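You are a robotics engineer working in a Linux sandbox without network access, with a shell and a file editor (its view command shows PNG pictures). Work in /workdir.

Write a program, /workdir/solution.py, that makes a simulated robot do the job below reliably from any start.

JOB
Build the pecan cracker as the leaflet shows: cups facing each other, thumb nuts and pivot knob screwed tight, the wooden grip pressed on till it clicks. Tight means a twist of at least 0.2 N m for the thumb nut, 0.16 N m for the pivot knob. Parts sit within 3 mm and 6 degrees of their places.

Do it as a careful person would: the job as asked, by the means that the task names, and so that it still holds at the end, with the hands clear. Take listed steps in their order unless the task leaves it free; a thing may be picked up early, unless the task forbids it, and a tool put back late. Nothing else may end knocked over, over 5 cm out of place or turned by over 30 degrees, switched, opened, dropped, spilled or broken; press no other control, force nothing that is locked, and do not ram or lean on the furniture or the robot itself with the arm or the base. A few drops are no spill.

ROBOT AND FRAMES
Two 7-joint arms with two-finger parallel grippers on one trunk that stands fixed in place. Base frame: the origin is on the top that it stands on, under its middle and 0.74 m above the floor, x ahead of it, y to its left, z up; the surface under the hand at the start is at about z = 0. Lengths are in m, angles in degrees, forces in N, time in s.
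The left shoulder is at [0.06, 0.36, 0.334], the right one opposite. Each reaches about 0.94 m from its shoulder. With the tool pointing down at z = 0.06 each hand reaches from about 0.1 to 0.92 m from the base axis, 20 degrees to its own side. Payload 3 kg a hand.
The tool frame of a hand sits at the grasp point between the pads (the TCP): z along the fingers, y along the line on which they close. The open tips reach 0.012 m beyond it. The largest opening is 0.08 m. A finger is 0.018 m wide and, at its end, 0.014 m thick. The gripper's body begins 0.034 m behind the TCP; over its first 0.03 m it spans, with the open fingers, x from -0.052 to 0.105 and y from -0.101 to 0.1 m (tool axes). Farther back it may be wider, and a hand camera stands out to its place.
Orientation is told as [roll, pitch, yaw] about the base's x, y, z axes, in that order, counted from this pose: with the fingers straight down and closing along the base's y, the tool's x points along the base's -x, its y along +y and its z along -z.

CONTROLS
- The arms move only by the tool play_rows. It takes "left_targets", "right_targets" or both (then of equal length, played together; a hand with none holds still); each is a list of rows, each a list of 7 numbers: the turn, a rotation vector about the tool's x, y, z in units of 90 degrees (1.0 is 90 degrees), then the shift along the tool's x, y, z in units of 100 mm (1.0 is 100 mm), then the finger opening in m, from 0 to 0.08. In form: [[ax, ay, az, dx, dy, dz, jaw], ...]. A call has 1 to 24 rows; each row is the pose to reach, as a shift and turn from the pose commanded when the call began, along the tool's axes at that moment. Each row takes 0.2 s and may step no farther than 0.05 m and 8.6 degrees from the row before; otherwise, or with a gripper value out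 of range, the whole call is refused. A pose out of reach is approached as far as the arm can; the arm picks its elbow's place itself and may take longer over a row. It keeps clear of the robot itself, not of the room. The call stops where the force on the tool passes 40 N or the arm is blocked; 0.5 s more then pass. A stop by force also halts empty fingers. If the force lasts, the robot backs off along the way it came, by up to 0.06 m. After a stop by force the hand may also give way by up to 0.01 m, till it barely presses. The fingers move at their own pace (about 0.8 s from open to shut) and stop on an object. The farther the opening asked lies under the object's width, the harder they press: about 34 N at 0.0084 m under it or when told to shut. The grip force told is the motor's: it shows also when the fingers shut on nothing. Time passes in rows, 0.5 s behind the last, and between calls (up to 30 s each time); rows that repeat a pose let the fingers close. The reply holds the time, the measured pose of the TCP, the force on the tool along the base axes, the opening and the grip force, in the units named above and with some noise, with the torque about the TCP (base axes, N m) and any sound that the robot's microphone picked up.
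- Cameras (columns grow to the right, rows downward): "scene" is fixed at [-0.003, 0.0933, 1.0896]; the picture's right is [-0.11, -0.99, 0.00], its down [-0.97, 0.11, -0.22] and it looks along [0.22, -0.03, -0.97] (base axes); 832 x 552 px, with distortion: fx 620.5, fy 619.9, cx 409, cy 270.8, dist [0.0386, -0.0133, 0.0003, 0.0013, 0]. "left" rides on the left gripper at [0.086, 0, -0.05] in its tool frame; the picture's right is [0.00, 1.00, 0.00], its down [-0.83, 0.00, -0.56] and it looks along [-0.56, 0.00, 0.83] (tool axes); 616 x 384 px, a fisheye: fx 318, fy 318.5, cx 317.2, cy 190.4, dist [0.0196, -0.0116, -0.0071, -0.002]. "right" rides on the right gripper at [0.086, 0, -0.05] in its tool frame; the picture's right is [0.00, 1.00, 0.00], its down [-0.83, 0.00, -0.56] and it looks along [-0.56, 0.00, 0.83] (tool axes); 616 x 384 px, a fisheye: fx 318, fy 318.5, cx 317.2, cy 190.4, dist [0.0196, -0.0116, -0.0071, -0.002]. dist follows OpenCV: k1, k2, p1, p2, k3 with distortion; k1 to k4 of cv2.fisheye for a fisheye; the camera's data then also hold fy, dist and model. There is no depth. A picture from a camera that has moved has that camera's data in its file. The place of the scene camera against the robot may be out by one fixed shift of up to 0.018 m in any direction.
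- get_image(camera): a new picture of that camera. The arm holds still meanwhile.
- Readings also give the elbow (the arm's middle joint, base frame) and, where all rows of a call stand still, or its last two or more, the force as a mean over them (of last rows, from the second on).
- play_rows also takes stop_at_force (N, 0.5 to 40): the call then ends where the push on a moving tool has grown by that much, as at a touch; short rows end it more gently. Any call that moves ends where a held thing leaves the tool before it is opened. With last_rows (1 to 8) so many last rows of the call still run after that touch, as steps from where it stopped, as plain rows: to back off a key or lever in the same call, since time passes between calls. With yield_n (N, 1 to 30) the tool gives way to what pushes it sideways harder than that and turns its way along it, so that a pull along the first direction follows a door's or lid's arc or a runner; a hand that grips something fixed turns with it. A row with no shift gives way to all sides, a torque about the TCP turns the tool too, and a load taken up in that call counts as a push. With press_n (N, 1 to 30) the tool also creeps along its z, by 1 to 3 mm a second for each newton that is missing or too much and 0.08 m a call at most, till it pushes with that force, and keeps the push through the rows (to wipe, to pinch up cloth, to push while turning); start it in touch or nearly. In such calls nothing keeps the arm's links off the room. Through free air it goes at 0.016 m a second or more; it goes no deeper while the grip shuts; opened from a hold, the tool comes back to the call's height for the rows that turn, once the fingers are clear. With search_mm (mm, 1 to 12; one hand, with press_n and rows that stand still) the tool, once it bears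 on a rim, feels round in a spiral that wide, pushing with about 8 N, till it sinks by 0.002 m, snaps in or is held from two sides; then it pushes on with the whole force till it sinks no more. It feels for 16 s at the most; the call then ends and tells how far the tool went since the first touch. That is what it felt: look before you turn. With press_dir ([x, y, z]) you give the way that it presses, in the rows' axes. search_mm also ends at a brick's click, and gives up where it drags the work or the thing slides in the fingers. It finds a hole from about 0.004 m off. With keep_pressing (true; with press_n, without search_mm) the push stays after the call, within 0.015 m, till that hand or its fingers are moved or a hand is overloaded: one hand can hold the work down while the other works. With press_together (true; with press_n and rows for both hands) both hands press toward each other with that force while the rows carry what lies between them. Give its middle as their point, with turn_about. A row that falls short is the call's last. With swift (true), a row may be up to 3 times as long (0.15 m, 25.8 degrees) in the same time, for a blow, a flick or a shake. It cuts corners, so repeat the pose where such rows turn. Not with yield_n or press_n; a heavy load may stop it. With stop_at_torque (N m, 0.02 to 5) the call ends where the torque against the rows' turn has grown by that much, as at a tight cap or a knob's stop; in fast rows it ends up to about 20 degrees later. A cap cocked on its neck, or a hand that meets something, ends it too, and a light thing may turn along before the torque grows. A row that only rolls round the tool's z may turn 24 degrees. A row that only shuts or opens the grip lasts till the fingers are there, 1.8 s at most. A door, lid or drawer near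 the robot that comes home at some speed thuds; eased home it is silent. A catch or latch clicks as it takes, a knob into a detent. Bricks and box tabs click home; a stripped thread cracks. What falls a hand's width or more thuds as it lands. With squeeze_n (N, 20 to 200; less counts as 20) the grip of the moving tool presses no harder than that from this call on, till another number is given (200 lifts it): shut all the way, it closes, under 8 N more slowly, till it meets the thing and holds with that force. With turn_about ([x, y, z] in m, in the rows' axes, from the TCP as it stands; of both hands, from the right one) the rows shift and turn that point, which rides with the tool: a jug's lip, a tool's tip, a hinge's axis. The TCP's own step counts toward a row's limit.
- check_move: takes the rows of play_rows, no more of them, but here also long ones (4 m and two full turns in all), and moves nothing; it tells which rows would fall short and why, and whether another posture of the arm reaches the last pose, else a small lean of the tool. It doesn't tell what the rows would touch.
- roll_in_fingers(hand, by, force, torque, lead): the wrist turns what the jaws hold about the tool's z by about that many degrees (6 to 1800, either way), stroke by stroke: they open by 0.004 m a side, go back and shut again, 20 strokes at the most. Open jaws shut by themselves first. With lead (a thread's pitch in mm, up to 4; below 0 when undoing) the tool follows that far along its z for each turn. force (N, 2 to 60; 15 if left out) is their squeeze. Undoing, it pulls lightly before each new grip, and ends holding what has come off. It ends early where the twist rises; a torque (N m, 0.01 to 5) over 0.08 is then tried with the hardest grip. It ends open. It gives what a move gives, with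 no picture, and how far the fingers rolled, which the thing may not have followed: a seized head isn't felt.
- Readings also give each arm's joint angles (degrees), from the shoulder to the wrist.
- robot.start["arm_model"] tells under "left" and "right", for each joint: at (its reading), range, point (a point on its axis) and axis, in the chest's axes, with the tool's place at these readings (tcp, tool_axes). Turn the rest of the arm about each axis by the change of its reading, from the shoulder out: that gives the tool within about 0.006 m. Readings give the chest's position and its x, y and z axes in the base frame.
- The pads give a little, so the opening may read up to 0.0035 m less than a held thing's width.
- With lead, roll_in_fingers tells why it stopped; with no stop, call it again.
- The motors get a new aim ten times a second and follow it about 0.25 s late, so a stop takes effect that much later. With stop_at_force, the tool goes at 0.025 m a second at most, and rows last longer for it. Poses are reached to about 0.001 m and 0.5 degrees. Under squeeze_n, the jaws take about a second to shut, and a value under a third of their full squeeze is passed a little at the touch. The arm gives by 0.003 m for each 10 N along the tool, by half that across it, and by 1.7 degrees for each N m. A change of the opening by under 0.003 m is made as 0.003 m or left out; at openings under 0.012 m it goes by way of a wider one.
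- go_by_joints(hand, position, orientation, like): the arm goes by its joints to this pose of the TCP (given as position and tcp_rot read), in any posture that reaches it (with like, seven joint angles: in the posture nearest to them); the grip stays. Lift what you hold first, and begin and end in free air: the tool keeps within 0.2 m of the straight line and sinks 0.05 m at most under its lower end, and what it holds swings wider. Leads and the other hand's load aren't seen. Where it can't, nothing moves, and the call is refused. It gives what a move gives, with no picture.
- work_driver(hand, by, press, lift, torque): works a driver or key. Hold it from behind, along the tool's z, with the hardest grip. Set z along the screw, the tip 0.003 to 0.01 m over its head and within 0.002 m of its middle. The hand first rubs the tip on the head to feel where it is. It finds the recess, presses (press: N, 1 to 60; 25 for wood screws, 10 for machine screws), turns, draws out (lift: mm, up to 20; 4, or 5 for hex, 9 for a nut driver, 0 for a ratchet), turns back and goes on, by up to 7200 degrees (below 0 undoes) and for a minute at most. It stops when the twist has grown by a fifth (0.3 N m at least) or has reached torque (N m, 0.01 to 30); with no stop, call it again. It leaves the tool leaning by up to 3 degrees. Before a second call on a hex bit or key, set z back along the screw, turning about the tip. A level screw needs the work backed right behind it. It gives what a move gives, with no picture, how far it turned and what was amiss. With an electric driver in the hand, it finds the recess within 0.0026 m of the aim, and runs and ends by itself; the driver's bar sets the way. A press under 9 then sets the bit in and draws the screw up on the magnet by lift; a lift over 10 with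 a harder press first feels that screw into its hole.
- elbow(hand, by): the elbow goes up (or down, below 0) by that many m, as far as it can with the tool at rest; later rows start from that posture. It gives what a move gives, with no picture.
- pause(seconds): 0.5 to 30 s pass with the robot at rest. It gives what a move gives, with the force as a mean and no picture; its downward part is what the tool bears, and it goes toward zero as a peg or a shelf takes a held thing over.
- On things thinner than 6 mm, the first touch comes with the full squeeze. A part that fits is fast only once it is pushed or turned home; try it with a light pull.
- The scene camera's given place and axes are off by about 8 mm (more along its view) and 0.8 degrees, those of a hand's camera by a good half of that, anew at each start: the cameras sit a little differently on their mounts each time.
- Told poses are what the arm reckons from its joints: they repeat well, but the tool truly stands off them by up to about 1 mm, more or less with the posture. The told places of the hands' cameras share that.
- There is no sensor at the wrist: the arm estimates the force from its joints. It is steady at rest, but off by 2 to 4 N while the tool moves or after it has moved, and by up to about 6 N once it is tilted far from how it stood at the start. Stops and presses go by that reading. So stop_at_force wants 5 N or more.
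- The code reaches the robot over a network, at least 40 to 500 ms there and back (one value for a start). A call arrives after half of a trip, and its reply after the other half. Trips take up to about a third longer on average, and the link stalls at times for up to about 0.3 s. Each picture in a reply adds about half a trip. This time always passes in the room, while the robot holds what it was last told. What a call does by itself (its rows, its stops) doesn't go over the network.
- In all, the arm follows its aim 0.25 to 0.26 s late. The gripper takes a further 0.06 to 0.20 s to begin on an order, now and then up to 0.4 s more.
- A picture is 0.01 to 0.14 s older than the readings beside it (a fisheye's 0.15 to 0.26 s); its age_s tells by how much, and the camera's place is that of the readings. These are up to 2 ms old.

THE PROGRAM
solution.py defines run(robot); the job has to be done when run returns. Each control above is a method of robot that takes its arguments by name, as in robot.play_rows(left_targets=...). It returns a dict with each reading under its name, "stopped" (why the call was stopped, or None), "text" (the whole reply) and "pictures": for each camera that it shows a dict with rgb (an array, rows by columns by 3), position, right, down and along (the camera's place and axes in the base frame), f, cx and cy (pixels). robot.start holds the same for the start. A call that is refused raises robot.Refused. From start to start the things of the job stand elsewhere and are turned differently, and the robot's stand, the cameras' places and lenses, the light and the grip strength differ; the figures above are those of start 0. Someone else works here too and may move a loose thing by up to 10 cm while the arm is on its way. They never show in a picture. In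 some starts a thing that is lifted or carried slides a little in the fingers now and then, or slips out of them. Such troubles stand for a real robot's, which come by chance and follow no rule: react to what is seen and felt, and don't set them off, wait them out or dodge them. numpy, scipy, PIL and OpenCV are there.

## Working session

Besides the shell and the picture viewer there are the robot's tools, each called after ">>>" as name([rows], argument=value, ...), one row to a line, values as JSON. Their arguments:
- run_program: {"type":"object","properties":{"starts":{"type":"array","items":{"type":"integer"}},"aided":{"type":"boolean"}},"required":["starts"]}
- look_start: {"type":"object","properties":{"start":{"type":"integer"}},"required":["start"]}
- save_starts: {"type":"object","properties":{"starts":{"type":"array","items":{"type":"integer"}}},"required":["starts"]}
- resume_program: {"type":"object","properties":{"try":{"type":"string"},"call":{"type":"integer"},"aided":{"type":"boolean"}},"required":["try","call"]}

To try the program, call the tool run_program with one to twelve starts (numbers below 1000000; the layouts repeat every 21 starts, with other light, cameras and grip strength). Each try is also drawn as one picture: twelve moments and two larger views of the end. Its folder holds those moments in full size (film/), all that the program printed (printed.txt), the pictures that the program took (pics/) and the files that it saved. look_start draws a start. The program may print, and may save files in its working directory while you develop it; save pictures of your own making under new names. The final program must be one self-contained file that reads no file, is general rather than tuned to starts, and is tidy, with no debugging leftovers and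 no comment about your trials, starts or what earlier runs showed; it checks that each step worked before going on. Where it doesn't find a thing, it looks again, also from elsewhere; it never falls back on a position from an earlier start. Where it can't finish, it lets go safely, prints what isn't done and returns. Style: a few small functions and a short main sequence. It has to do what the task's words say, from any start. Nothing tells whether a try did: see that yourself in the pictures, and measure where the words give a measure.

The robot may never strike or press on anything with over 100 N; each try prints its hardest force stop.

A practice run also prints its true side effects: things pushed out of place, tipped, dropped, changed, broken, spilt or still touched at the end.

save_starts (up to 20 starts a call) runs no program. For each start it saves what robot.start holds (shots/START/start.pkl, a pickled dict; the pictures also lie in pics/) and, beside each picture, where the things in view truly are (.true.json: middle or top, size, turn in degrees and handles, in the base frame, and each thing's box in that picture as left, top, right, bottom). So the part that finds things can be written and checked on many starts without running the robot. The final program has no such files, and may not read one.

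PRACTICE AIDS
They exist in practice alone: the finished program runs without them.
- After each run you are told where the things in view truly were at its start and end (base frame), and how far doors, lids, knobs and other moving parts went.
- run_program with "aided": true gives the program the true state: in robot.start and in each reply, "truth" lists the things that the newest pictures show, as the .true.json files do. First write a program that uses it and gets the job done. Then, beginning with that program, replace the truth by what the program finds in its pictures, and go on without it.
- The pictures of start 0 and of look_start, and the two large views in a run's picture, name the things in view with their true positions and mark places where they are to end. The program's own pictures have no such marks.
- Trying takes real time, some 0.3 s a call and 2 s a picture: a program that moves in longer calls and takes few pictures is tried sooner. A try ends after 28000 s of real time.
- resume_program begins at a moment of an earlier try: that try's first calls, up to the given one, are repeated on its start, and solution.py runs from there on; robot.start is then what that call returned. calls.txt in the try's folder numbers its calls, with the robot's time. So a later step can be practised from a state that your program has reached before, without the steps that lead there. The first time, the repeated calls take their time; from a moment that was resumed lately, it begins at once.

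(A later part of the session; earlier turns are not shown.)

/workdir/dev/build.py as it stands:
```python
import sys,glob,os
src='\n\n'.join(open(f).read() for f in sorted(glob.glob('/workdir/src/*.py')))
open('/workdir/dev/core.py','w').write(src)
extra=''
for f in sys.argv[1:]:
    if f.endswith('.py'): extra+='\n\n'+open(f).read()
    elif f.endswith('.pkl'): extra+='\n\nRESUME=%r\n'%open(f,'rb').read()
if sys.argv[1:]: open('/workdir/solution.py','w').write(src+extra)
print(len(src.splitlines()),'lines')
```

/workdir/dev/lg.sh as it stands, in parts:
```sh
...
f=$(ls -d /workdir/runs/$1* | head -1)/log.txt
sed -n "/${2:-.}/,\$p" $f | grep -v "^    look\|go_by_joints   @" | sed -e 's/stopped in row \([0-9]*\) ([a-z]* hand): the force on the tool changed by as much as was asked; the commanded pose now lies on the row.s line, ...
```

```bash
cd /workdir; cp -r src tmp/src_038; python3 dev/build.py final >/dev/null; cp solution.py tmp/final_v2.py; for s in 126 130 137; do echo == $s; grep -v "^    look\|go_by_joints   @\|merit" runs/038_start$s/log.txt | sed -e 's/play_rows //' -e 's/  */ /g' -e "s/{'stop_at_force': 8}/sf/" -e 's/stopped in row.*as was asked.*/TOUCH/' | sed -n '/install shell guard/,$p' | sed -n '/^# .* insert/,/^# .* install/p' | cut -c1-190 | head -20; done; grep -B3 -A2 "limit at" runs/038_start135/log.txt | sed -e 's/  */ /g' | cut -c1-300
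```

```text
== 126
# 1037 insert left
 > 1038 1602s l 6x[-0.1 0. 11.9] sf @ [353.6 102.4 91.1] [-0.1, 0.3, -0.2] w12.3 F [0.9, -0.2, 1.5] T 0.29 [39, 5, 2, 158, 0, 17, 41] head pan, tilt: [11.0, 68.8] | TOUCH
# 1038 let_go left
 > 1039 1603s l 1x[ 0. -0. -0.] @ [353.3 103.4 91. ] [0.0, 0.3, -0.3] w20.3 F [1.4, -0.8, 0.9] T 0.38 [39, 5, 2, 158, 0, 17, 41] head pan, tilt: [11.0, 68.8]
 > 1040 1604s l 5x[ 0.2 0. -38. ] @ [353.5 103.2 129.6] [-0.1, 0.2, -0.2] w20.3 F [-0.8, 0.1, -0.7] T 0.11 [39, -2, 2, 158, 1, 24, 40] head pan, tilt: [11.0, 68.8]
# 1040 measure shell guard
 fit base [1043, 1046] (1.5, 1.5, 0.7) -> 0.61 moved [-0.1 0.4 -0.3] [0. 0. 0.]
 fit shell guard [1043, 1046] (1, 1, 0.5) -> 0.63 moved [ 0.1 0.7 -0.4] [-0. 0. -0.]
 fit shell guard [1043, 1046] 3 -> 0.62 moved [-0.5 1.2 0.5] [0. 0. 0.3]
 fit shell guard [1043, 1046] 3 -> 0.82 moved [-2.1 0.4 -0. ] [ 0. 5.4 -0.8]
 fit shell guard [1043, 1046] 4 -> 0.60 moved [-1.5 -0.6 3.2] [ 0. 0. -0.2]
 MEASURED shell guard 5.7 mm 5.6 deg [ 1.5 -6.4 4.2] [-5.6 -0. -0.8] | 
!! TROUBLE in install shell guard : it is not down in its seat
# 1046 recover shell guard
 fit base [1049, 1053] (1.5, 1.5, 0.7) -> 0.59 moved [0.3 0. 0.2] [-0. 0. 0.1]
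# 1053 seek shell guard
# 1053 inspect shell guard
 best_sighting shell guard [1057, 1060] 0.84 ([350.0, 102.0, 63.0], 'lean 5', array([0.01, 0.09, 1. ])) | TRUE [] 9.8s
# 1060 install shell guard
# 1090 insert right
== 130
# 1012 insert right
 > 1013 1668s r 6x[-0. 0. 11.8] sf @ [358.7 -68.2 88.4] [0.0, 0.0, 139.3] w12.4 F [-1.7, -2.6, 5.6] T 0.08 
# 1013 let_go right
 > 1014 1669s r 1x[ 0. 0. -1.1] @ [358.8 -68.1 88.4] [-0.1, 0.0, 139.3] w12.4 F [-1.3, -2.0, 3.3] T 0.09 
 > 1015 1670s r 1x[0. 0. 0.] @ [358.8 -68.3 87.3] [-0.1, 0.0, 139.3] w20.4 F [-0.6, -1.5, -0.3] T 0.08 
 > 1016 1672s r 5x[ 0. -0.1 -38. ] @ [357.9 -68.1 125.4] [-0.1, 0.0, 139.3] w20.4 F [-1.6, -1.0, -0.6] T -0.13 
# 1016 measure shell guard
 fit base [1019, 1022] (1.5, 1.5, 0.7) -> 0.64 moved [-0.1 0.2 -0.2] [-0. 0. -0.]
 fit shell guard [1019, 1022] (1, 1, 0.5) -> 0.86 moved [0.6 0.1 0.4] [0. 0. 0.1]
 fit shell guard [1019, 1022] 3 -> 0.85 moved [0.6 0.1 0.4] [-0. 0. 0.1]
 fit shell guard [1019, 1022] 3 -> 0.82 moved [0.1 0.1 0.3] [ 0.5 -1.1 -0.3]
 fit shell guard [1019, 1022] 4 -> 0.86 moved [-0.7 0.6 0.6] [-0. 0. -0.1]
!! TROUBLE in measure shell guard : it is not at its seat
!! TROUBLE in install shell guard : it is not at its seat
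# 1022 recover shell guard
 fit base [1025, 1029] (1.5, 1.5, 0.7) -> 0.63 moved [-0. -0.1 -0. ] [0. 0. 0.1]
# 1029 seek shell guard
# 1029 inspect shell guard
 best_sighting shell guard [1033, 1036] 0.44 ([360.0, -68.0, 60.0], 'lean 0', array([-0., 0., 1.])) | TRUE [] 10.0s
# 1036 install shell guard
== 137
# 1056 insert left
 > 1057 1692s l 6x[ 0. 0.1 11.9] sf @ [400.5 41.9 93. ] [-0.5, 0.0, -102.0] w12.3 F [0.0, -0.3, 2.0] T 0.08 [42, 14, 1, 144, 0, 23, -59] TOUCH
# 1057 let_go left
 > 1058 1694s l 1x[0. 0. 0.] @ [399.9 42.4 93.1] [-0.5, 0.0, -102.0] w20.3 F [-0.3, -0.3, 1.0] T 0.07 
 > 1059 1695s l 5x[ 0. -0.3 -38. ] @ [399.8 42.5 131.4] [-0.5, 0.0, -101.9] w20.3 F [-0.5, 0.3, 0.6] T 0.02 
# 1059 measure shell guard
 fit base [1062, 1065] (1.5, 1.5, 0.7) -> 0.60 moved [ 0.1 -0.1 0. ] [ 0. -0. 0.1]
 fit shell guard [1062, 1065] (1, 1, 0.5) -> 0.43 moved [-2.7 -3.4 0.4] [ 0. -0. -0.6]
 fit shell guard [1062, 1065] 3 -> 0.55 moved [-3.2 -4.6 0.1] [ 0. 0. -0.9]
 fit shell guard [1062, 1065] 3 -> 0.78 moved [-3. -2.8 -2. ] [ 6.5 -1.2 -1. ]
 fit shell guard [1062, 1065] 4 -> 0.55 moved [-2.3 -6.1 4.6] [ 0. 0. -1.1]
 MEASURED shell guard 5.3 mm 6.7 deg [ 1.3 -1.2 2.7] [ 0.1 -6.6 178.7] | 
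!! TROUBLE in install shell guard : it is not down in its seat
# 1065 recover shell guard
 fit base [1068, 1071] (1.5, 1.5, 0.7) -> 0.57 moved [-0.1 0.2 -0.3] [-0. -0. -0.1]
# 1071 seek shell guard
# 1071 inspect shell guard
 best_sighting shell guard [1074, 1077] 0.80 ([398.0, 40.0, 62.0], 'lean 7', array([0.11, 0. , 0.99])) | TRUE [] 10.5s
# 1077 install shell guard
# 1108 insert right
 > 257 382s l play_rows 9x[-17.2 0. 30.3] {'stop_at_force': 8} @ [ 426.9 -358.3 46.4] [0.5, 30.3, 146.9] w29.4 F [0.3, 0.1, -2.0] T -0.02 
 > 258 386s l play_rows 16x[-16.2 -0.8 27.3] {'stop_at_force': 8} @ [ 427.1 -357.7 16.4] [-0.1, 30.6, 146.6] w29.4 F [-0.1, -0.8, 0.6] T 0.19 
# 258 let_go left
 > 259 387s l play_rows 1x[ 0. -0. 0.] @ [ 426.6 -357.4 15.1] [0.0, 30.5, 146.6] w40.3 F [-0.8, 0.1, 0.9] T 0.03 [82, 68, -25, 74, 8, 17, -143] stopped in row 1 (left hand): the force on the tool passed its limit at 40 N (the readings are from after the stop); the commanded pose is now the measured 
 > 260 389s l play_rows 9x[ 33. 0. -56.] @ [ 426.9 -357.2 80. ] [-0.1, 30.6, 146.6] w40.3 F [-0.3, -0.6, -1.1] T -0.02 
 direct_ways keeper plate 6 [('r', 1.8, 48), ('r', 1.8, 48), ('r', 3.4, 39)] 0.1s
```

```bash
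cd /workdir; ls; ls src dev | head -100; wc -l solution.py; cmp solution.py tmp/final_v2.py && echo same
```

```text
dev
pics
runs
shots
solution.py
src
start0
tmp
dev:
ba0.py
build.py
cam0.py
core.py
crop.py
e1.py
e2.py
e3.py
e4.py
ed.py
geo.py
lg.sh
lib0.py
map.py
mb.py
mb2.py
mp.py
mp2.py
mp3.py
mp4.py
mr.py
off.py
rel.py
show.py
spy.py
sum.sh
t1.py
t10.py
t11.py
t12.py
t13.py
t14.py
t15.py
t16.py
t17.py
t18.py
t19.py
t2.py
t20.py
t21.py
t22.py
t23.py
t24.py
t25.py
t26.py
t27.py
t28.py
t29.py
t3.py
t30.py
t31.py
t32.py
t33.py
t34.py
t35.py
t36.py
t37.py
t38.py
t39.py
t4.py
t40.py
t41.py
t42.py
t43.py
t44.py
t45.py
t46.py
t47.py
t5.py
t6.py
t7.py
t8.py
t9.py
tri.py
verdict.py
x1.py
x2.py
x3.py
x4.py
x7.py
x8.py
x_drag.py
x_drop.py
xall.py

src:
a_geometry.py
b_parts.py
c_vision.py
d_arms.py
e_room.py
f_find.py
g_handle.py
h_pick.py
i_fit.py
j_main.py
1876 solution.py
same
```

```bash
cd /workdir; wc -c solution.py; sed -n 1,520p solution.py
```

```text
89039 solution.py
"""Builds the pecan cracker.

The hand cameras are calibrated on the cracker's base, and the parts are found by fitting their solid models to
the pictures. Each part is then fetched by whichever arm reaches it, fitted in the leaflet's order and checked.
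Models are written in mm; poses are 4 x 4 matrices in m.
"""
import copy
import itertools
from dataclasses import dataclass, field, replace

import cv2
import numpy as np
from scipy.spatial.distance import cdist
from scipy.spatial.transform import Rotation

MM = 1e-3
inv, norm = np.linalg.inv, np.linalg.norm


class Trouble(Exception):
    """A step did not work out; it may be tried again."""


class Slip(Trouble):
    """The load has left the fingers."""


# ---------------------------------------------------------------- geometry

def pose(point=(0, 0, 0), axes=np.eye(3)):
    T = np.eye(4)
    T[:3, :3], T[:3, 3] = axes, point
    return T


def shift(x=0, y=0, z=0):
    return pose(np.array([x, y, z]) * MM)


def turn(axes, degrees):
    return pose(axes=Rotation.from_euler(axes, degrees, degrees=True).as_matrix())


def nudge(v):
    """The pose of a small shift (m) and rotation vector (rad)."""
    return pose(v[:3], Rotation.from_rotvec(v[3:6]).as_matrix())


def apply(T, points):
    return np.asarray(points) @ T[:3, :3].T + T[:3, 3]


def unit(v):
    return v / (norm(v, axis=-1, keepdims=True) + 1e-12)


def angle(T):
    return np.degrees(Rotation.from_matrix(T[:3, :3]).magnitude())


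def between(a, b):
    """The angle between unit vectors."""
    return np.degrees(np.arccos(np.clip((a * b).sum(-1), -1, 1)))


def heading(T):
    return np.degrees(np.arctan2(T[1, 0] - T[0, 1], T[0, 0] + T[1, 1]))


UP = np.array([0, 0, 1.0])
DOWN = turn('y', 180)


def hand_pose(point, yaw=0, tilt=0):
    """A tool pose with the fingers down; a positive tilt leans the hand away from its camera."""
    return pose(point) @ turn('z', yaw) @ turn('y', tilt) @ DOWN


def circle(x, y, d):
    a = np.radians(np.arange(0, 360, 15))
    return np.c_[x + d / 2 * np.cos(a), y + d / 2 * np.sin(a)]


def rectangle(x, y, w, h, r=0):
    corners = np.array([(1, 1), (-1, 1), (-1, -1), (1, -1)])[:, None] * (w / 2 - r, h / 2 - r)
    a = np.radians(np.arange(4)[:, None] * 90 + np.linspace(0, 90, 5 if r else 1))
    return (corners + r * np.stack([np.cos(a), np.sin(a)], -1)).reshape(-1, 2) + (x, y)


def level(outline, z):
    return np.c_[outline, np.full(len(outline), z)] * MM


def box(x, y, w, h, z0, z1, r=0):
    """A solid is a stack of rings of corner points."""
    return np.stack([level(rectangle(x, y, w, h, r), z) for z in (z0, z1)])


def lathe(x, y, *profile):
    return np.stack([level(circle(x, y, d), z) for z, d in profile])


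def rod(x, y, d, z0, z1):
    return lathe(x, y, (z0, d), (z1, d))


def pin(x, y, d, z0, z1, chamfer, tip):
    return lathe(x, y, (z0, d), (z1 - chamfer, d), (z1, tip))


def face_normals(solid):
    """Outward normals by band and side, with the end faces as the first and the last band."""
    sides = unit(np.cross(np.roll(solid[:-1], -1, 1) - solid[:-1], solid[1:] - solid[:-1]))
    ends = [unit(np.cross(ring - ring[0], np.roll(ring, -1, 0) - ring[0]).sum(0)) for ring in solid[[0, -1]]]
    return np.concatenate([-ends[0] + 0 * sides[:1], sides, ends[1] + 0 * sides[:1]])


class Model:
    """Convex solids and the rims of their holes, with points sampled along all edges."""

    def __init__(self, solids, rims=(), spacing=2 * MM):
        self.solids, self.planes = solids, []
        self.corners = np.vstack([solid.reshape(-1, 3) for solid in solids])
        edges = []
        for number, solid in enumerate(solids):
            n = face_normals(solid)
            normals = np.vstack([n[0, :1], n[1:-1].reshape(-1, 3), n[-1, :1]])
            self.planes.append((normals, (solid.reshape(-1, 3) @ normals.T).max(0)))
            edges += [(solid, np.roll(solid, -1, 1), n[:-1], n[1:], number),
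                      (solid[:-1], solid[1:], np.roll(n[1:-1], 1, 1), n[1:-1], number)]
        for rim, normal in rims:
            n = 0 * rim + normal
            edges.append((rim, np.roll(rim, -1, 0), n, n, -1))
        a, b, n1, n2 = (np.concatenate([e[k].reshape(-1, 3) for e in edges]) for k in range(4))
        owner = np.concatenate([np.full(e[0].size // 3, e[4]) for e in edges])
        length = norm(b - a, axis=1)
        count = np.maximum(1, np.round(length / spacing)).astype(int)
        i = np.repeat(np.arange(len(a)), count)
        along = np.concatenate([(np.arange(k) + 0.5) / k for k in count])
        self.points, self.tangents = a[i] + (b - a)[i] * along[:, None], unit(b - a)[i]
        self.n1, self.n2, self.owner, self.length = n1[i], n2[i], owner[i], (length / count)[i]
        self.sharp = ((self.n1 * self.n2).sum(1) < 0.6) | (self.owner < 0)
        self.middle = (self.points.min(0) + self.points.max(0)) / 2
        self.probes = self.points + 0.3 * MM * unit(self.n1 + self.n2) * np.where(self.feet(-UP)[:, None], (1, 1, -1), 1)

    def feet(self, down):
        """Which points lie on the edges on which the solids stand."""
        return (np.maximum(self.n1 @ down, self.n2 @ down) > 0.98) & (self.owner >= 0)

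    def resting(self, down):
        """Its pose on the table's origin with this direction of its own pointing down."""
        x = unit(np.cross(np.eye(3)[abs(down).argmin()], down))
        T = pose(axes=np.array([x, np.cross(x, down), -down]))
        return pose((*-apply(T, self.middle)[:2], (self.corners @ down).max())) @ T

    def contains(self, points):
        return np.any([(points @ normals.T < offsets).all(1) for normals, offsets in self.planes], 0)

    def hides(self, points, eye, owner=-1):
        """Which of the points lie in a solid, or behind one as seen from the eye."""
        hidden = np.zeros(len(points), bool)
        for number, (normals, offsets) in enumerate(self.planes):
            here, there = points @ normals.T - offsets, eye @ normals.T - offsets
            t = here / (here - there + 1e-12)
            enter = np.where(here > 0, np.where(there < 0, t, 2), 0).max(1)
            leave = np.where((here <= 0) & (there > 0), t, 1).min(1)
            hidden |= (enter < leave) & (owner != number)
        return hidden

    def visible(self, eye):
        """The indices of the points on outlines and sharp edges that the eye sees."""
        front1, front2 = (((eye - self.points) * n).sum(1) > 0 for n in (self.n1, self.n2))
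        i = np.flatnonzero((front1 != front2) | (front1 & self.sharp))
        return i[~self.hides(self.probes[i], eye, self.owner[i])]


def skin(solids, spacing):
    """Points spread over the solids' surfaces."""
    quads = []
    for solid in solids:
        closed = np.concatenate([0 * solid[:1] + solid[0].mean(0), solid, 0 * solid[:1] + solid[-1].mean(0)])
        turned = np.roll(closed, -1, 1)
        quads += list(np.stack([closed[:-1], turned[:-1], closed[1:], turned[1:]], 2).reshape(-1, 4, 3))
    points = []
    for a, b, c, d in quads:
        u, v = (np.linspace(0, 1, 2 + int(max(norm(e), norm(f)) / spacing))
                for e, f in ((b - a, d - c), (c - a, d - b)))
        u, v = u[:, None, None], v[None, :, None]
        points.append(((a + (b - a) * u) * (1 - v) + (c + (d - c) * u) * v).reshape(-1, 3))
    points = np.vstack(points)
    return points[np.unique(np.round(points / (0.7 * spacing)), axis=0, return_index=True)[1]]


# ---------------------------------------------------------------- the kit

ONE_WAY = [np.eye(4)]
TWO_WAYS = [turn('z', a) for a in (0, 180)]
ANY_WAY = [turn('z', a) for a in range(0, 360, 15)]


@dataclass(eq=False)
class Thing:
    name: str
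    model: Model
    colour: str                     # of its first solids, one word each
    turns: list                     # the turns about its z that leave it alike
    seat: np.ndarray = None         # its place on the base
    entry: float = 0                # how far over its seat it meets its guide, mm
    pinch: tuple = None             # x, y, z of the finger tips as it lies, when it is taken to be fitted, mm
    yaws: tuple = (0,)              # the hand's yaws that suit the pinch
    width: float = 0                # between the jaws, mm
    short: float = 1.5              # how far over its seat it may stop when it is put on, mm
    pitch: float = 0                # of its thread, mm
    clicks: bool = False            # whether it is pressed on
    guide: str = None               # the part that it goes on, where that has play
    needs: tuple = ()               # the parts that have to stand right for it
    lying: np.ndarray = field(default_factory=lambda: np.eye(4))    # how it has to lie to be taken and fitted
    pose: np.ndarray = None
    fitted: bool = False
    fallen: bool = False            # whether it may have toppled

    def lies_on_side(self):
        return self.lying[2, 2] < 0.9

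    def middle(self):
        return apply(self.pose, self.model.middle)

    def down(self):
        return -self.pose[2, :3]

    def righted(self, down):
        """The nearest direction of its own that points down when it lies as it should."""
        return unit(down * (1, 1, 0)) if self.lies_on_side() else 0 * down - UP

    def lean(self, down):
        return between(down, self.righted(down))

    def squared(self):
        """As it lies, but at the origin, and turned square to the axes unless it is round from above."""
        T = self.model.resting(self.down())
        return turn('z', heading(self.pose @ inv(T)) * (self.turns is ANY_WAY and abs(T[2, 2]) > 0.9)) @ T

    def rests(self):
        """How it may lie after a fall: on each of its sides that differ, the right one first."""
        downs = [UP, -UP, (1, 0, 0), (0, 1, 0), (-1, 0, 0), (0, -1, 0)][:{1: 6, 2: 4}.get(len(self.turns), 3)]
        downs = np.array(downs[len(self.model.solids) == 1:])
        return [self.lying] + [self.model.resting(down) for down in downs if self.lean(down) > 1]

    def error(self, T, target):
        """How far one pose is from another, in mm and degrees, leaving out turns that make no difference."""
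        off = inv(target) @ T
        distance = norm(apply(off, self.model.middle) - self.model.middle) / MM
        if self.turns is ANY_WAY:
            return distance, between(off[2, :3], UP)
        return distance, min(angle(off @ other) for other in self.turns)

    def is_near(self, T, target, mm, degrees):
        return all(np.less(self.error(T, target), (mm, degrees)))


def holes(height, d, *places):
    return [(level(circle(x, y, d), z), normal) for x, y in places for z, normal in ((0, -UP), (height, UP))]


def ring(d, height, hole, boss=0):
    return Model([rod(0, 0, d, boss, height)] + [rod(0, 0, 12, 0, boss)] * (boss > 0), holes(height, hole, (0, 0)))


def cup(x0, x1, z):
    return apply(shift(z=z) @ turn('y', 90), rod(0, 0, 17.7, x0, x1))


def base_model():
    solids = [box(0, 0, 300, 160, 0, 19), box(0, 0, 279.6, 139.7, 19, 27), box(18.3, 0, 52.5, 19, 27, 38.6),
              pin(-104.1, 0, 6, 27, 68.5, 1.9, 4.1), rod(110, 42, 12, 27, 57), pin(110, 42, 7.6, 57, 66.8, 1.9, 6),
              box(110, -60, 38.8, 11.7, 27, 47)]
    for s in (-1, 1):
        solids += [box(12.9, s * 24.75, 29.6, 30.1, 27, 57.3), pin(12.9, s * 28, 6, 57.3, 76, 1.9, 4.1),
                   box(-106.2, s * 23.25, 35.2, 4.5, 27, 31.6), box(-54.1, s * 48.6, 35.4, 4.6, 27, 31.6),
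                   box(-81.6, s * 37, 2.3, 11.4, 27, 31.6), box(-26.6, s * 37, 2.3, 11.4, 27, 31.6),
                   box(110 + s * 22.1, -60, 5.4, 11.7, 27, 54.8)]
    return Model(solids, spacing=3 * MM)


def leaflet_model():
    sheet = apply(shift(y=-94) @ turn('x', 62), box(0, 150, 420, 300, -2, 0))
    return Model([sheet], spacing=8 * MM)


def kit():
    """The parts in the leaflet's order."""
    bead = np.stack([level(rectangle(0, 0, 47.5 + 2.6 * np.cos(a), 87.5 + 2.6 * np.cos(a), 4.5), 10 + 1.3 * np.sin(a))
                     for a in np.radians((-60, -20, 20, 60, 90))])
    pan = Model([bead, box(0, 0, 48.4, 88.2, 0, 9, 4)], [(level(rectangle(0, 0, 45.5, 85.5, 2.6), 11.3), UP)])
    anvil = Model([box(0, 0, 40, 40, 0, 32, 3.2), cup(20, 30, 20.6)], holes(32, 7.9, (0, 0)))
    ram = Model([box(0, 0, 89, 17.7, 0, 18), cup(-54.7, -44.5, 9), pin(34.8, 0, 8, 18, 34.2, 3.2, 3.9)])
    keeper = Model([box(0, 0, 30, 80, 0, 8, 3)], holes(8, 7.8, (0, -28), (0, 28)))
    lever = Model([box(0, -86, 15.7, 148, 0, 10), rod(0, 0, 32, 0, 10)]
                  + [pin(0, y, 8, 10, 26, 3.3, 3.8) for y in (-42, -150)], holes(10, 12.8, (0, 0)))
    link = Model([box(0, 0, 75, 20, 0, 8, 5)], holes(8, 9.5, (-27.5, 0), (27.5, 0)))
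    grip = Model([lathe(0, 0, (8, 17.6), (15, 23.2), (22, 28), (32.3, 27.6), (39, 18)), rod(0, 0, 17.8, 0, 14)],
                 holes(0, 9, (0, 0))[:1])
    guard = Model([box(0, 0, 41, 81, 40.5, 42.5), rod(0, 0, 13.7, 42.5, 56.7)]
                  + [box(0, y, 41, 2, 0, 40.5) for y in (-39.5, 39.5)])
    nuts = [Thing('thumb nut', ring(25.6, 14, 6.4, 4), 'brass', ANY_WAY, seat, entry, (0, 0, 3), (0,), 26, entry - 0.7, 1)
            for seat, entry in ((shift(-104.1, 0, 59), 9.5), (shift(12.9, 28, 65.7), 10.3),
                                (shift(12.9, -28, 65.7), 10.3))]
    return [
        Thing('shell pan', pan, 'steel', TWO_WAYS, shift(-54.1, 0, 27), 5, (0, 18, 6.5), (90,), 50),
        Thing('anvil', anvil, 'red brass', ONE_WAY, shift(-104.1, 0, 27), 41.5, (0, 0, 14), (0, 180), 40),
        Thing('ram', ram, 'steel brass', ONE_WAY, shift(20.2, 0, 38.6), 19, (20, 0, 4), (0, 180), 18),
        Thing('keeper plate', keeper, 'black', TWO_WAYS, shift(12.9, 0, 57.7), 19, (0, 0, 2), (90,), 30),
        *nuts,
        Thing('spacer', ring(28, 20, 12.9), 'white', ANY_WAY, shift(110, 42, 27), 40, (0, 0, 9), (0,), 28),
        Thing('lever', lever, 'red', ONE_WAY, shift(110, 42, 47), 20, (0, -66, 2), (90, -90), 16),
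        Thing('pivot knob', ring(33.6, 15, 8.5, 4), 'black', ANY_WAY, shift(110, 42, 57), 9.8, (0, 0, 3), (0,), 34,
              9.1, 1.25),
        Thing('toggle link', link, 'steel', TWO_WAYS, shift(82.5, 0, 57), 16, (0, 0, 2), (0,), 20,
              needs=('ram', 'lever')),
        Thing('grip', grip, 'brown', ANY_WAY, shift(110, -108, 57), 18, (4, 0, 3), (0,), 28, 10, clicks=True,
              guide='lever', needs=('lever',), lying=shift(z=14) @ turn('y', 90) @ shift(z=-20)),
        Thing('shell guard', guard, 'orange', TWO_WAYS, shift(-54.1, 0, 31), 8, (0, 0, 45), (0, 45, 90, 135), 14, 5,
              guide='shell pan', needs=('ram',))]


# ---------------------------------------------------------------- seeing

COLOURS = {'steel': ((-0.17, 0.27, 0.1), (0.08, 0.11, 0.45)), 'white': ((-0.13, 0.2, 0.3), (0.08, 0.1, 0.4)),
           'black': ((-0.17, 0.3, -0.9), (0.1, 0.14, 0.4)), 'brown': ((0.19, 0.14, -0.75), (0.14, 0.13, 0.45)),
           'red': ((0.8, 0.21, -0.7), (0.3, 0.2, 0.5)), 'orange': ((0.37, -0.35, -0.1), (0.16, 0.22, 0.5)),
           'brass': ((0.06, -0.7, -0.15), (0.14, 0.28, 0.6)), 'green': ((-0.55, 0.13, -0.4), (0.2, 0.2, 0.7))}
CORNERS = np.array(list(itertools.product((-1, 1), repeat=3)))
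CELL = 2 * MM
TABLE = CELL * np.stack(np.meshgrid(np.arange(-60, 392), np.arange(-344, 344)), -1)


def edge_field(image):
    """Per pixel the gradient's doubled angle as a vector, of length near 1 on a clear edge."""
    gx, gy = (cv2.Sobel(image, -1, *order, scale=1 / 8) for order in ((1, 0), (0, 1)))
    xx, yy, xy = (cv2.transform(g, np.ones((1, 3))) for g in (gx * gx, gy * gy, gx * gy))
    return np.dstack([xx - yy, 2 * xy]) / (xx + yy + 30)[..., None]


def doubled(normals):
    return np.c_[normals[:, 0] ** 2 - normals[:, 1] ** 2, 2 * normals[:, 0] * normals[:, 1]]


def sample(image, at):
    if not at.size:
        return np.zeros((*at.shape[:-1], 1))
    flat = at.reshape(len(at), -1, 2).astype(np.float32)
    values = cv2.remap(image, flat, None, cv2.INTER_LINEAR, borderMode=cv2.BORDER_REPLICATE)
    return values.reshape(*at.shape[:-1], -1)


def tones(image):
    """Per pixel how much redder, bluer and brighter it is than the wooden table, on a log scale."""
    r, g, b = np.log(image + 4).transpose(2, 0, 1)
    tone = np.dstack([r - g, b - g, g])
    wood = (abs(r - g - 0.18) < 0.11) & (abs(b - g + 0.25) < 0.17) & (g > 4)
    return tone - np.median(tone[wood if wood.any() else ~wood], 0)


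def likeness(tone, colour):
    middle, spread = np.float32(COLOURS[colour])
    return np.exp(-0.5 * (((tone - middle) / spread) ** 2).sum(-1) ** 2 / 4)


class View:
    """A picture from a hand camera."""

    def __init__(self, picture, arm):
        self.lens, self.arm, self.tool = picture, arm, arm.tool
        axes = np.c_[picture['right'], picture['down'], picture['along']]
        self.told = pose(picture['position'], Rotation.from_matrix(axes).as_matrix())
        self.image = cv2.GaussianBlur(picture['rgb'].astype(np.float32), (0, 0), 0.6)
        self.edges, self.tones = edge_field(self.image), tones(self.image)
        self.load = [(arm.load, arm.tool @ arm.held)] if arm.load else []
        lens = cv2.circle(np.zeros(self.image.shape[:2], np.float32), (int(picture['cx']), int(picture['cy'])),
                          int(picture['f']), 1, -1)
        self.clear = np.pad(lens[4:-4, 4:-4], 4)
        for middle, half in zip(*np.array(hand_boxes(arm.width))[:, -6:]):
            corners = self.pixels(apply(self.tool, middle + (half + MM) * CORNERS))
            cv2.fillConvexPoly(self.clear, cv2.convexHull(corners.astype(np.int32)), 0)

    @property
    def camera(self):
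        return self.told @ self.arm.mount

    def project(self, local):
        """The pixels of points that are given in the camera's frame."""
        lens, r = self.lens, np.hypot(local[..., 0], local[..., 1]) + 1e-9
        t = np.minimum(np.arctan2(r, local[..., 2]), 1.3)
        scale = t * np.polyval([*lens['dist'][::-1], 1], t * t) / r
        return local[..., :2] * scale[..., None] * (lens['f'], lens['fy']) + (lens['cx'], lens['cy'])

    def pixels(self, points):
        return self.project(apply(inv(self.camera), points))

    def shows(self, points, thing=None, others=()):
        """Which of the thing's points are in the picture, with no finger and no other thing before them."""
        free = sample(self.clear, self.pixels(points))[:, 0] > 0.5
        for other, T in self.load + [(other, other.pose) for other in others]:
            if other is not thing and free.any():
                free[free] = ~other.model.hides(apply(inv(T), points[free]), apply(inv(T), self.camera[:3, 3]))
        return free

    def stencil(self, colour):
        """The same view with nothing but the patches of one colour in it."""
        view = copy.copy(self)
        patches = likeness(cv2.GaussianBlur(self.tones, (0, 0), 1), colour) > 0.2
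        view.image = cv2.GaussianBlur(np.dstack([patches] * 3) * np.float32(100), (0, 0), 1)
        view.edges = edge_field(view.image)
        return view


class Outline:
    """The edges of a thing as they should appear in a view; place(x) is its pose in the camera's frame."""

    def __init__(self, view, thing, place, x, others):
        model, C = thing.model, place(x)
        i = model.visible(inv(C)[:3, 3])
        i = i[view.shows(apply(view.camera @ C, model.probes[i]), thing, others)]
        self.view, self.at = view, view.project(apply(C, model.points[i]))
        along = view.project(apply(C, model.points[i] + model.tangents[i] * model.length[i, None])) - self.at
        self.normals = unit(along)[:, ::-1] * (1, -1)
        # Edges on which a solid stands are blurred by shadows and mirror images, so they count less.
        self.weights = np.minimum(norm(along, axis=1), 6) * np.where(model.feet(-(view.camera @ C)[2, :3])[i], 0.2, 1)
        self.slopes = np.stack([view.project(apply(place(x + step), model.points[i])) - self.at
                                for step in 1e-6 * np.eye(len(x))], -1) / 1e-6

    def scores(self, changes, blur=0):
        """How many pixels of edge would be borne out after each of the changes to x."""
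        edges = cv2.GaussianBlur(self.view.edges, (0, 0), blur) if blur > 0.5 else self.view.edges
        at = self.at + (changes @ self.slopes.reshape(-1, changes.shape[1]).T).reshape(len(changes), -1, 2)
        return sample(edges, at).reshape(len(changes), -1) @ (doubled(self.normals) * self.weights[:, None]).ravel()

    def offsets(self, reach):
        """How far along their normals the nearest edges in the picture lie, and how clear these are."""
        steps, tangents = np.arange(-reach - 1, reach + 1.1, 0.5), self.normals[:, ::-1] * (1, -1)
        across = self.at[:, None] + self.normals[:, None] * steps[:, None]
        profile = sum(sample(self.view.image, across + k * tangents[:, None]) for k in (-1, 0, 1)) / 3
        rise = norm(profile[:, 2:] - profile[:, :-2], axis=-1)
        before, here, after, steps = rise[:, :-2], rise[:, 1:-1], rise[:, 2:], steps[2:-2]
        merit = ((here >= before) & (here > after)) * np.minimum(here, 25) * np.exp(-(steps / reach) ** 2)
        best = np.arange(len(merit)), merit.argmax(1)
        a, b, c = before[best], here[best], after[best]
        return (steps[best[1]] + 0.25 * np.clip((a - c) / (a - 2 * b + c - 1e-9), -1, 1),
                np.clip((b - 2.5) / 8, 0, 1) * (merit[best] > 0))


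def scatter_search(outlines, spread):
    """The change that fits best among random ones of this spread, narrowed down in rounds."""
    random, best = np.random.default_rng(0), np.zeros((1, len(spread)))
    pixels = np.median(np.concatenate([norm(o.slopes * spread, axis=(1, 2)) for o in outlines]))
    for scale, count in ((1, 2000), (0.3, 40), (0.1, 30)):
        changes = (best[:, None] + scale * spread * random.normal(size=(len(best), count, len(spread))))
        changes = np.vstack([best, *changes])
        scores = sum(o.scores(changes, 0.12 * scale * pixels) for o in outlines)
        best = changes[np.argsort(-scores * (1 - 0.01 * ((changes / spread) ** 2).sum(1)))[:20]]
    return best[0]


def align(thing, views, place, spread, others=(), reaches=(3, 3, 2, 2), search=True):
    """Fits x so that place(view, x) puts the thing's edges on those of the views.

    Returns x, which is taken to be within about the spread, and the share of the edges that are borne out.
    """
    def outlines():
        found = [Outline(view, thing, lambda y: place(view, y), x, others) for view in views]
        return [o for o in found if len(o.at)]

    x = np.zeros(len(spread))
    seen = outlines()
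    if search and seen:
        x = scatter_search(seen, spread)
    for reach in reaches:
        seen = outlines()
        if not seen:
            return x, 0
        J = np.vstack([(o.slopes * o.normals[..., None]).sum(1) for o in seen])
        offsets, clear = np.hstack([o.offsets(reach) for o in seen])
        weights, change = 0.15 * clear * np.concatenate([o.weights for o in seen]), 0 * x
        for softness in (0.6, 0.4, 0.3, 0.25, 0.25):
            w = weights / (1 + ((J @ change - offsets) / (softness * reach)) ** 2) ** 2
            change = np.linalg.solve(J.T @ (J * w[:, None]) + np.diag(spread ** -2), J.T @ (w * offsets) - x / spread ** 2)
        x = x + change
    return x, sum(o.scores(change[None])[0] for o in seen) / (sum(o.weights.sum() for o in seen) + 20)


def spread_of(mm, degrees):
    return np.r_[np.ones(3) * mm * MM, np.radians(np.ones(3) * degrees)] + 1e-7


def fit(thing, T, views, mm, degrees, others=(), frame=None):
    """The thing's pose near T and its support; it may be off by mm along and degrees about the frame's axes."""
    frame = pose(apply(T, thing.model.middle)) if frame is None else frame
    rest = inv(frame) @ T
    if thing.turns is ANY_WAY:
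        degrees = np.multiply(degrees, abs(rest[:3, 2]) < 0.9)
    x, support = align(thing, views, lambda view, x: inv(view.camera) @ frame @ nudge(x) @ rest,
                       spread_of(mm, degrees), others)
    return frame @ nudge(x) @ rest, support


def patch(point, reach):
    """The cells of the table within so many m of a point."""
    (i, j), k = np.clip(np.int32((point[:2] - TABLE[0, 0]) / CELL / 4), 0, (112, 171)), int(reach / CELL / 4)
    return TABLE[4 * max(j - k, 0):4 * (j + k), 4 * max(i - k, 0):4 * (i + k)]


def mosaic(views, cells, z):
    """The edge field and the tones over the cells at height z, as a blend of the views."""
    coarse = cv2.resize(cells, None, fx=0.25, fy=0.25)
    points, total, weights = np.dstack([coarse, np.full(coarse.shape[:2], z)]), 0, 1e-3
    for view in views:
        at = cv2.resize(np.float32(view.pixels(points)), None, fx=4, fy=4)
        weight = cv2.resize(np.float32(unit(points - view.camera[:3, 3])[..., 2] ** 6), None, fx=4, fy=4)
        weight = sample(view.clear, at) * weight[..., None]
        total = total + weight * np.dstack([edge_field(sample(view.image, at)), sample(view.tones, at)])
```

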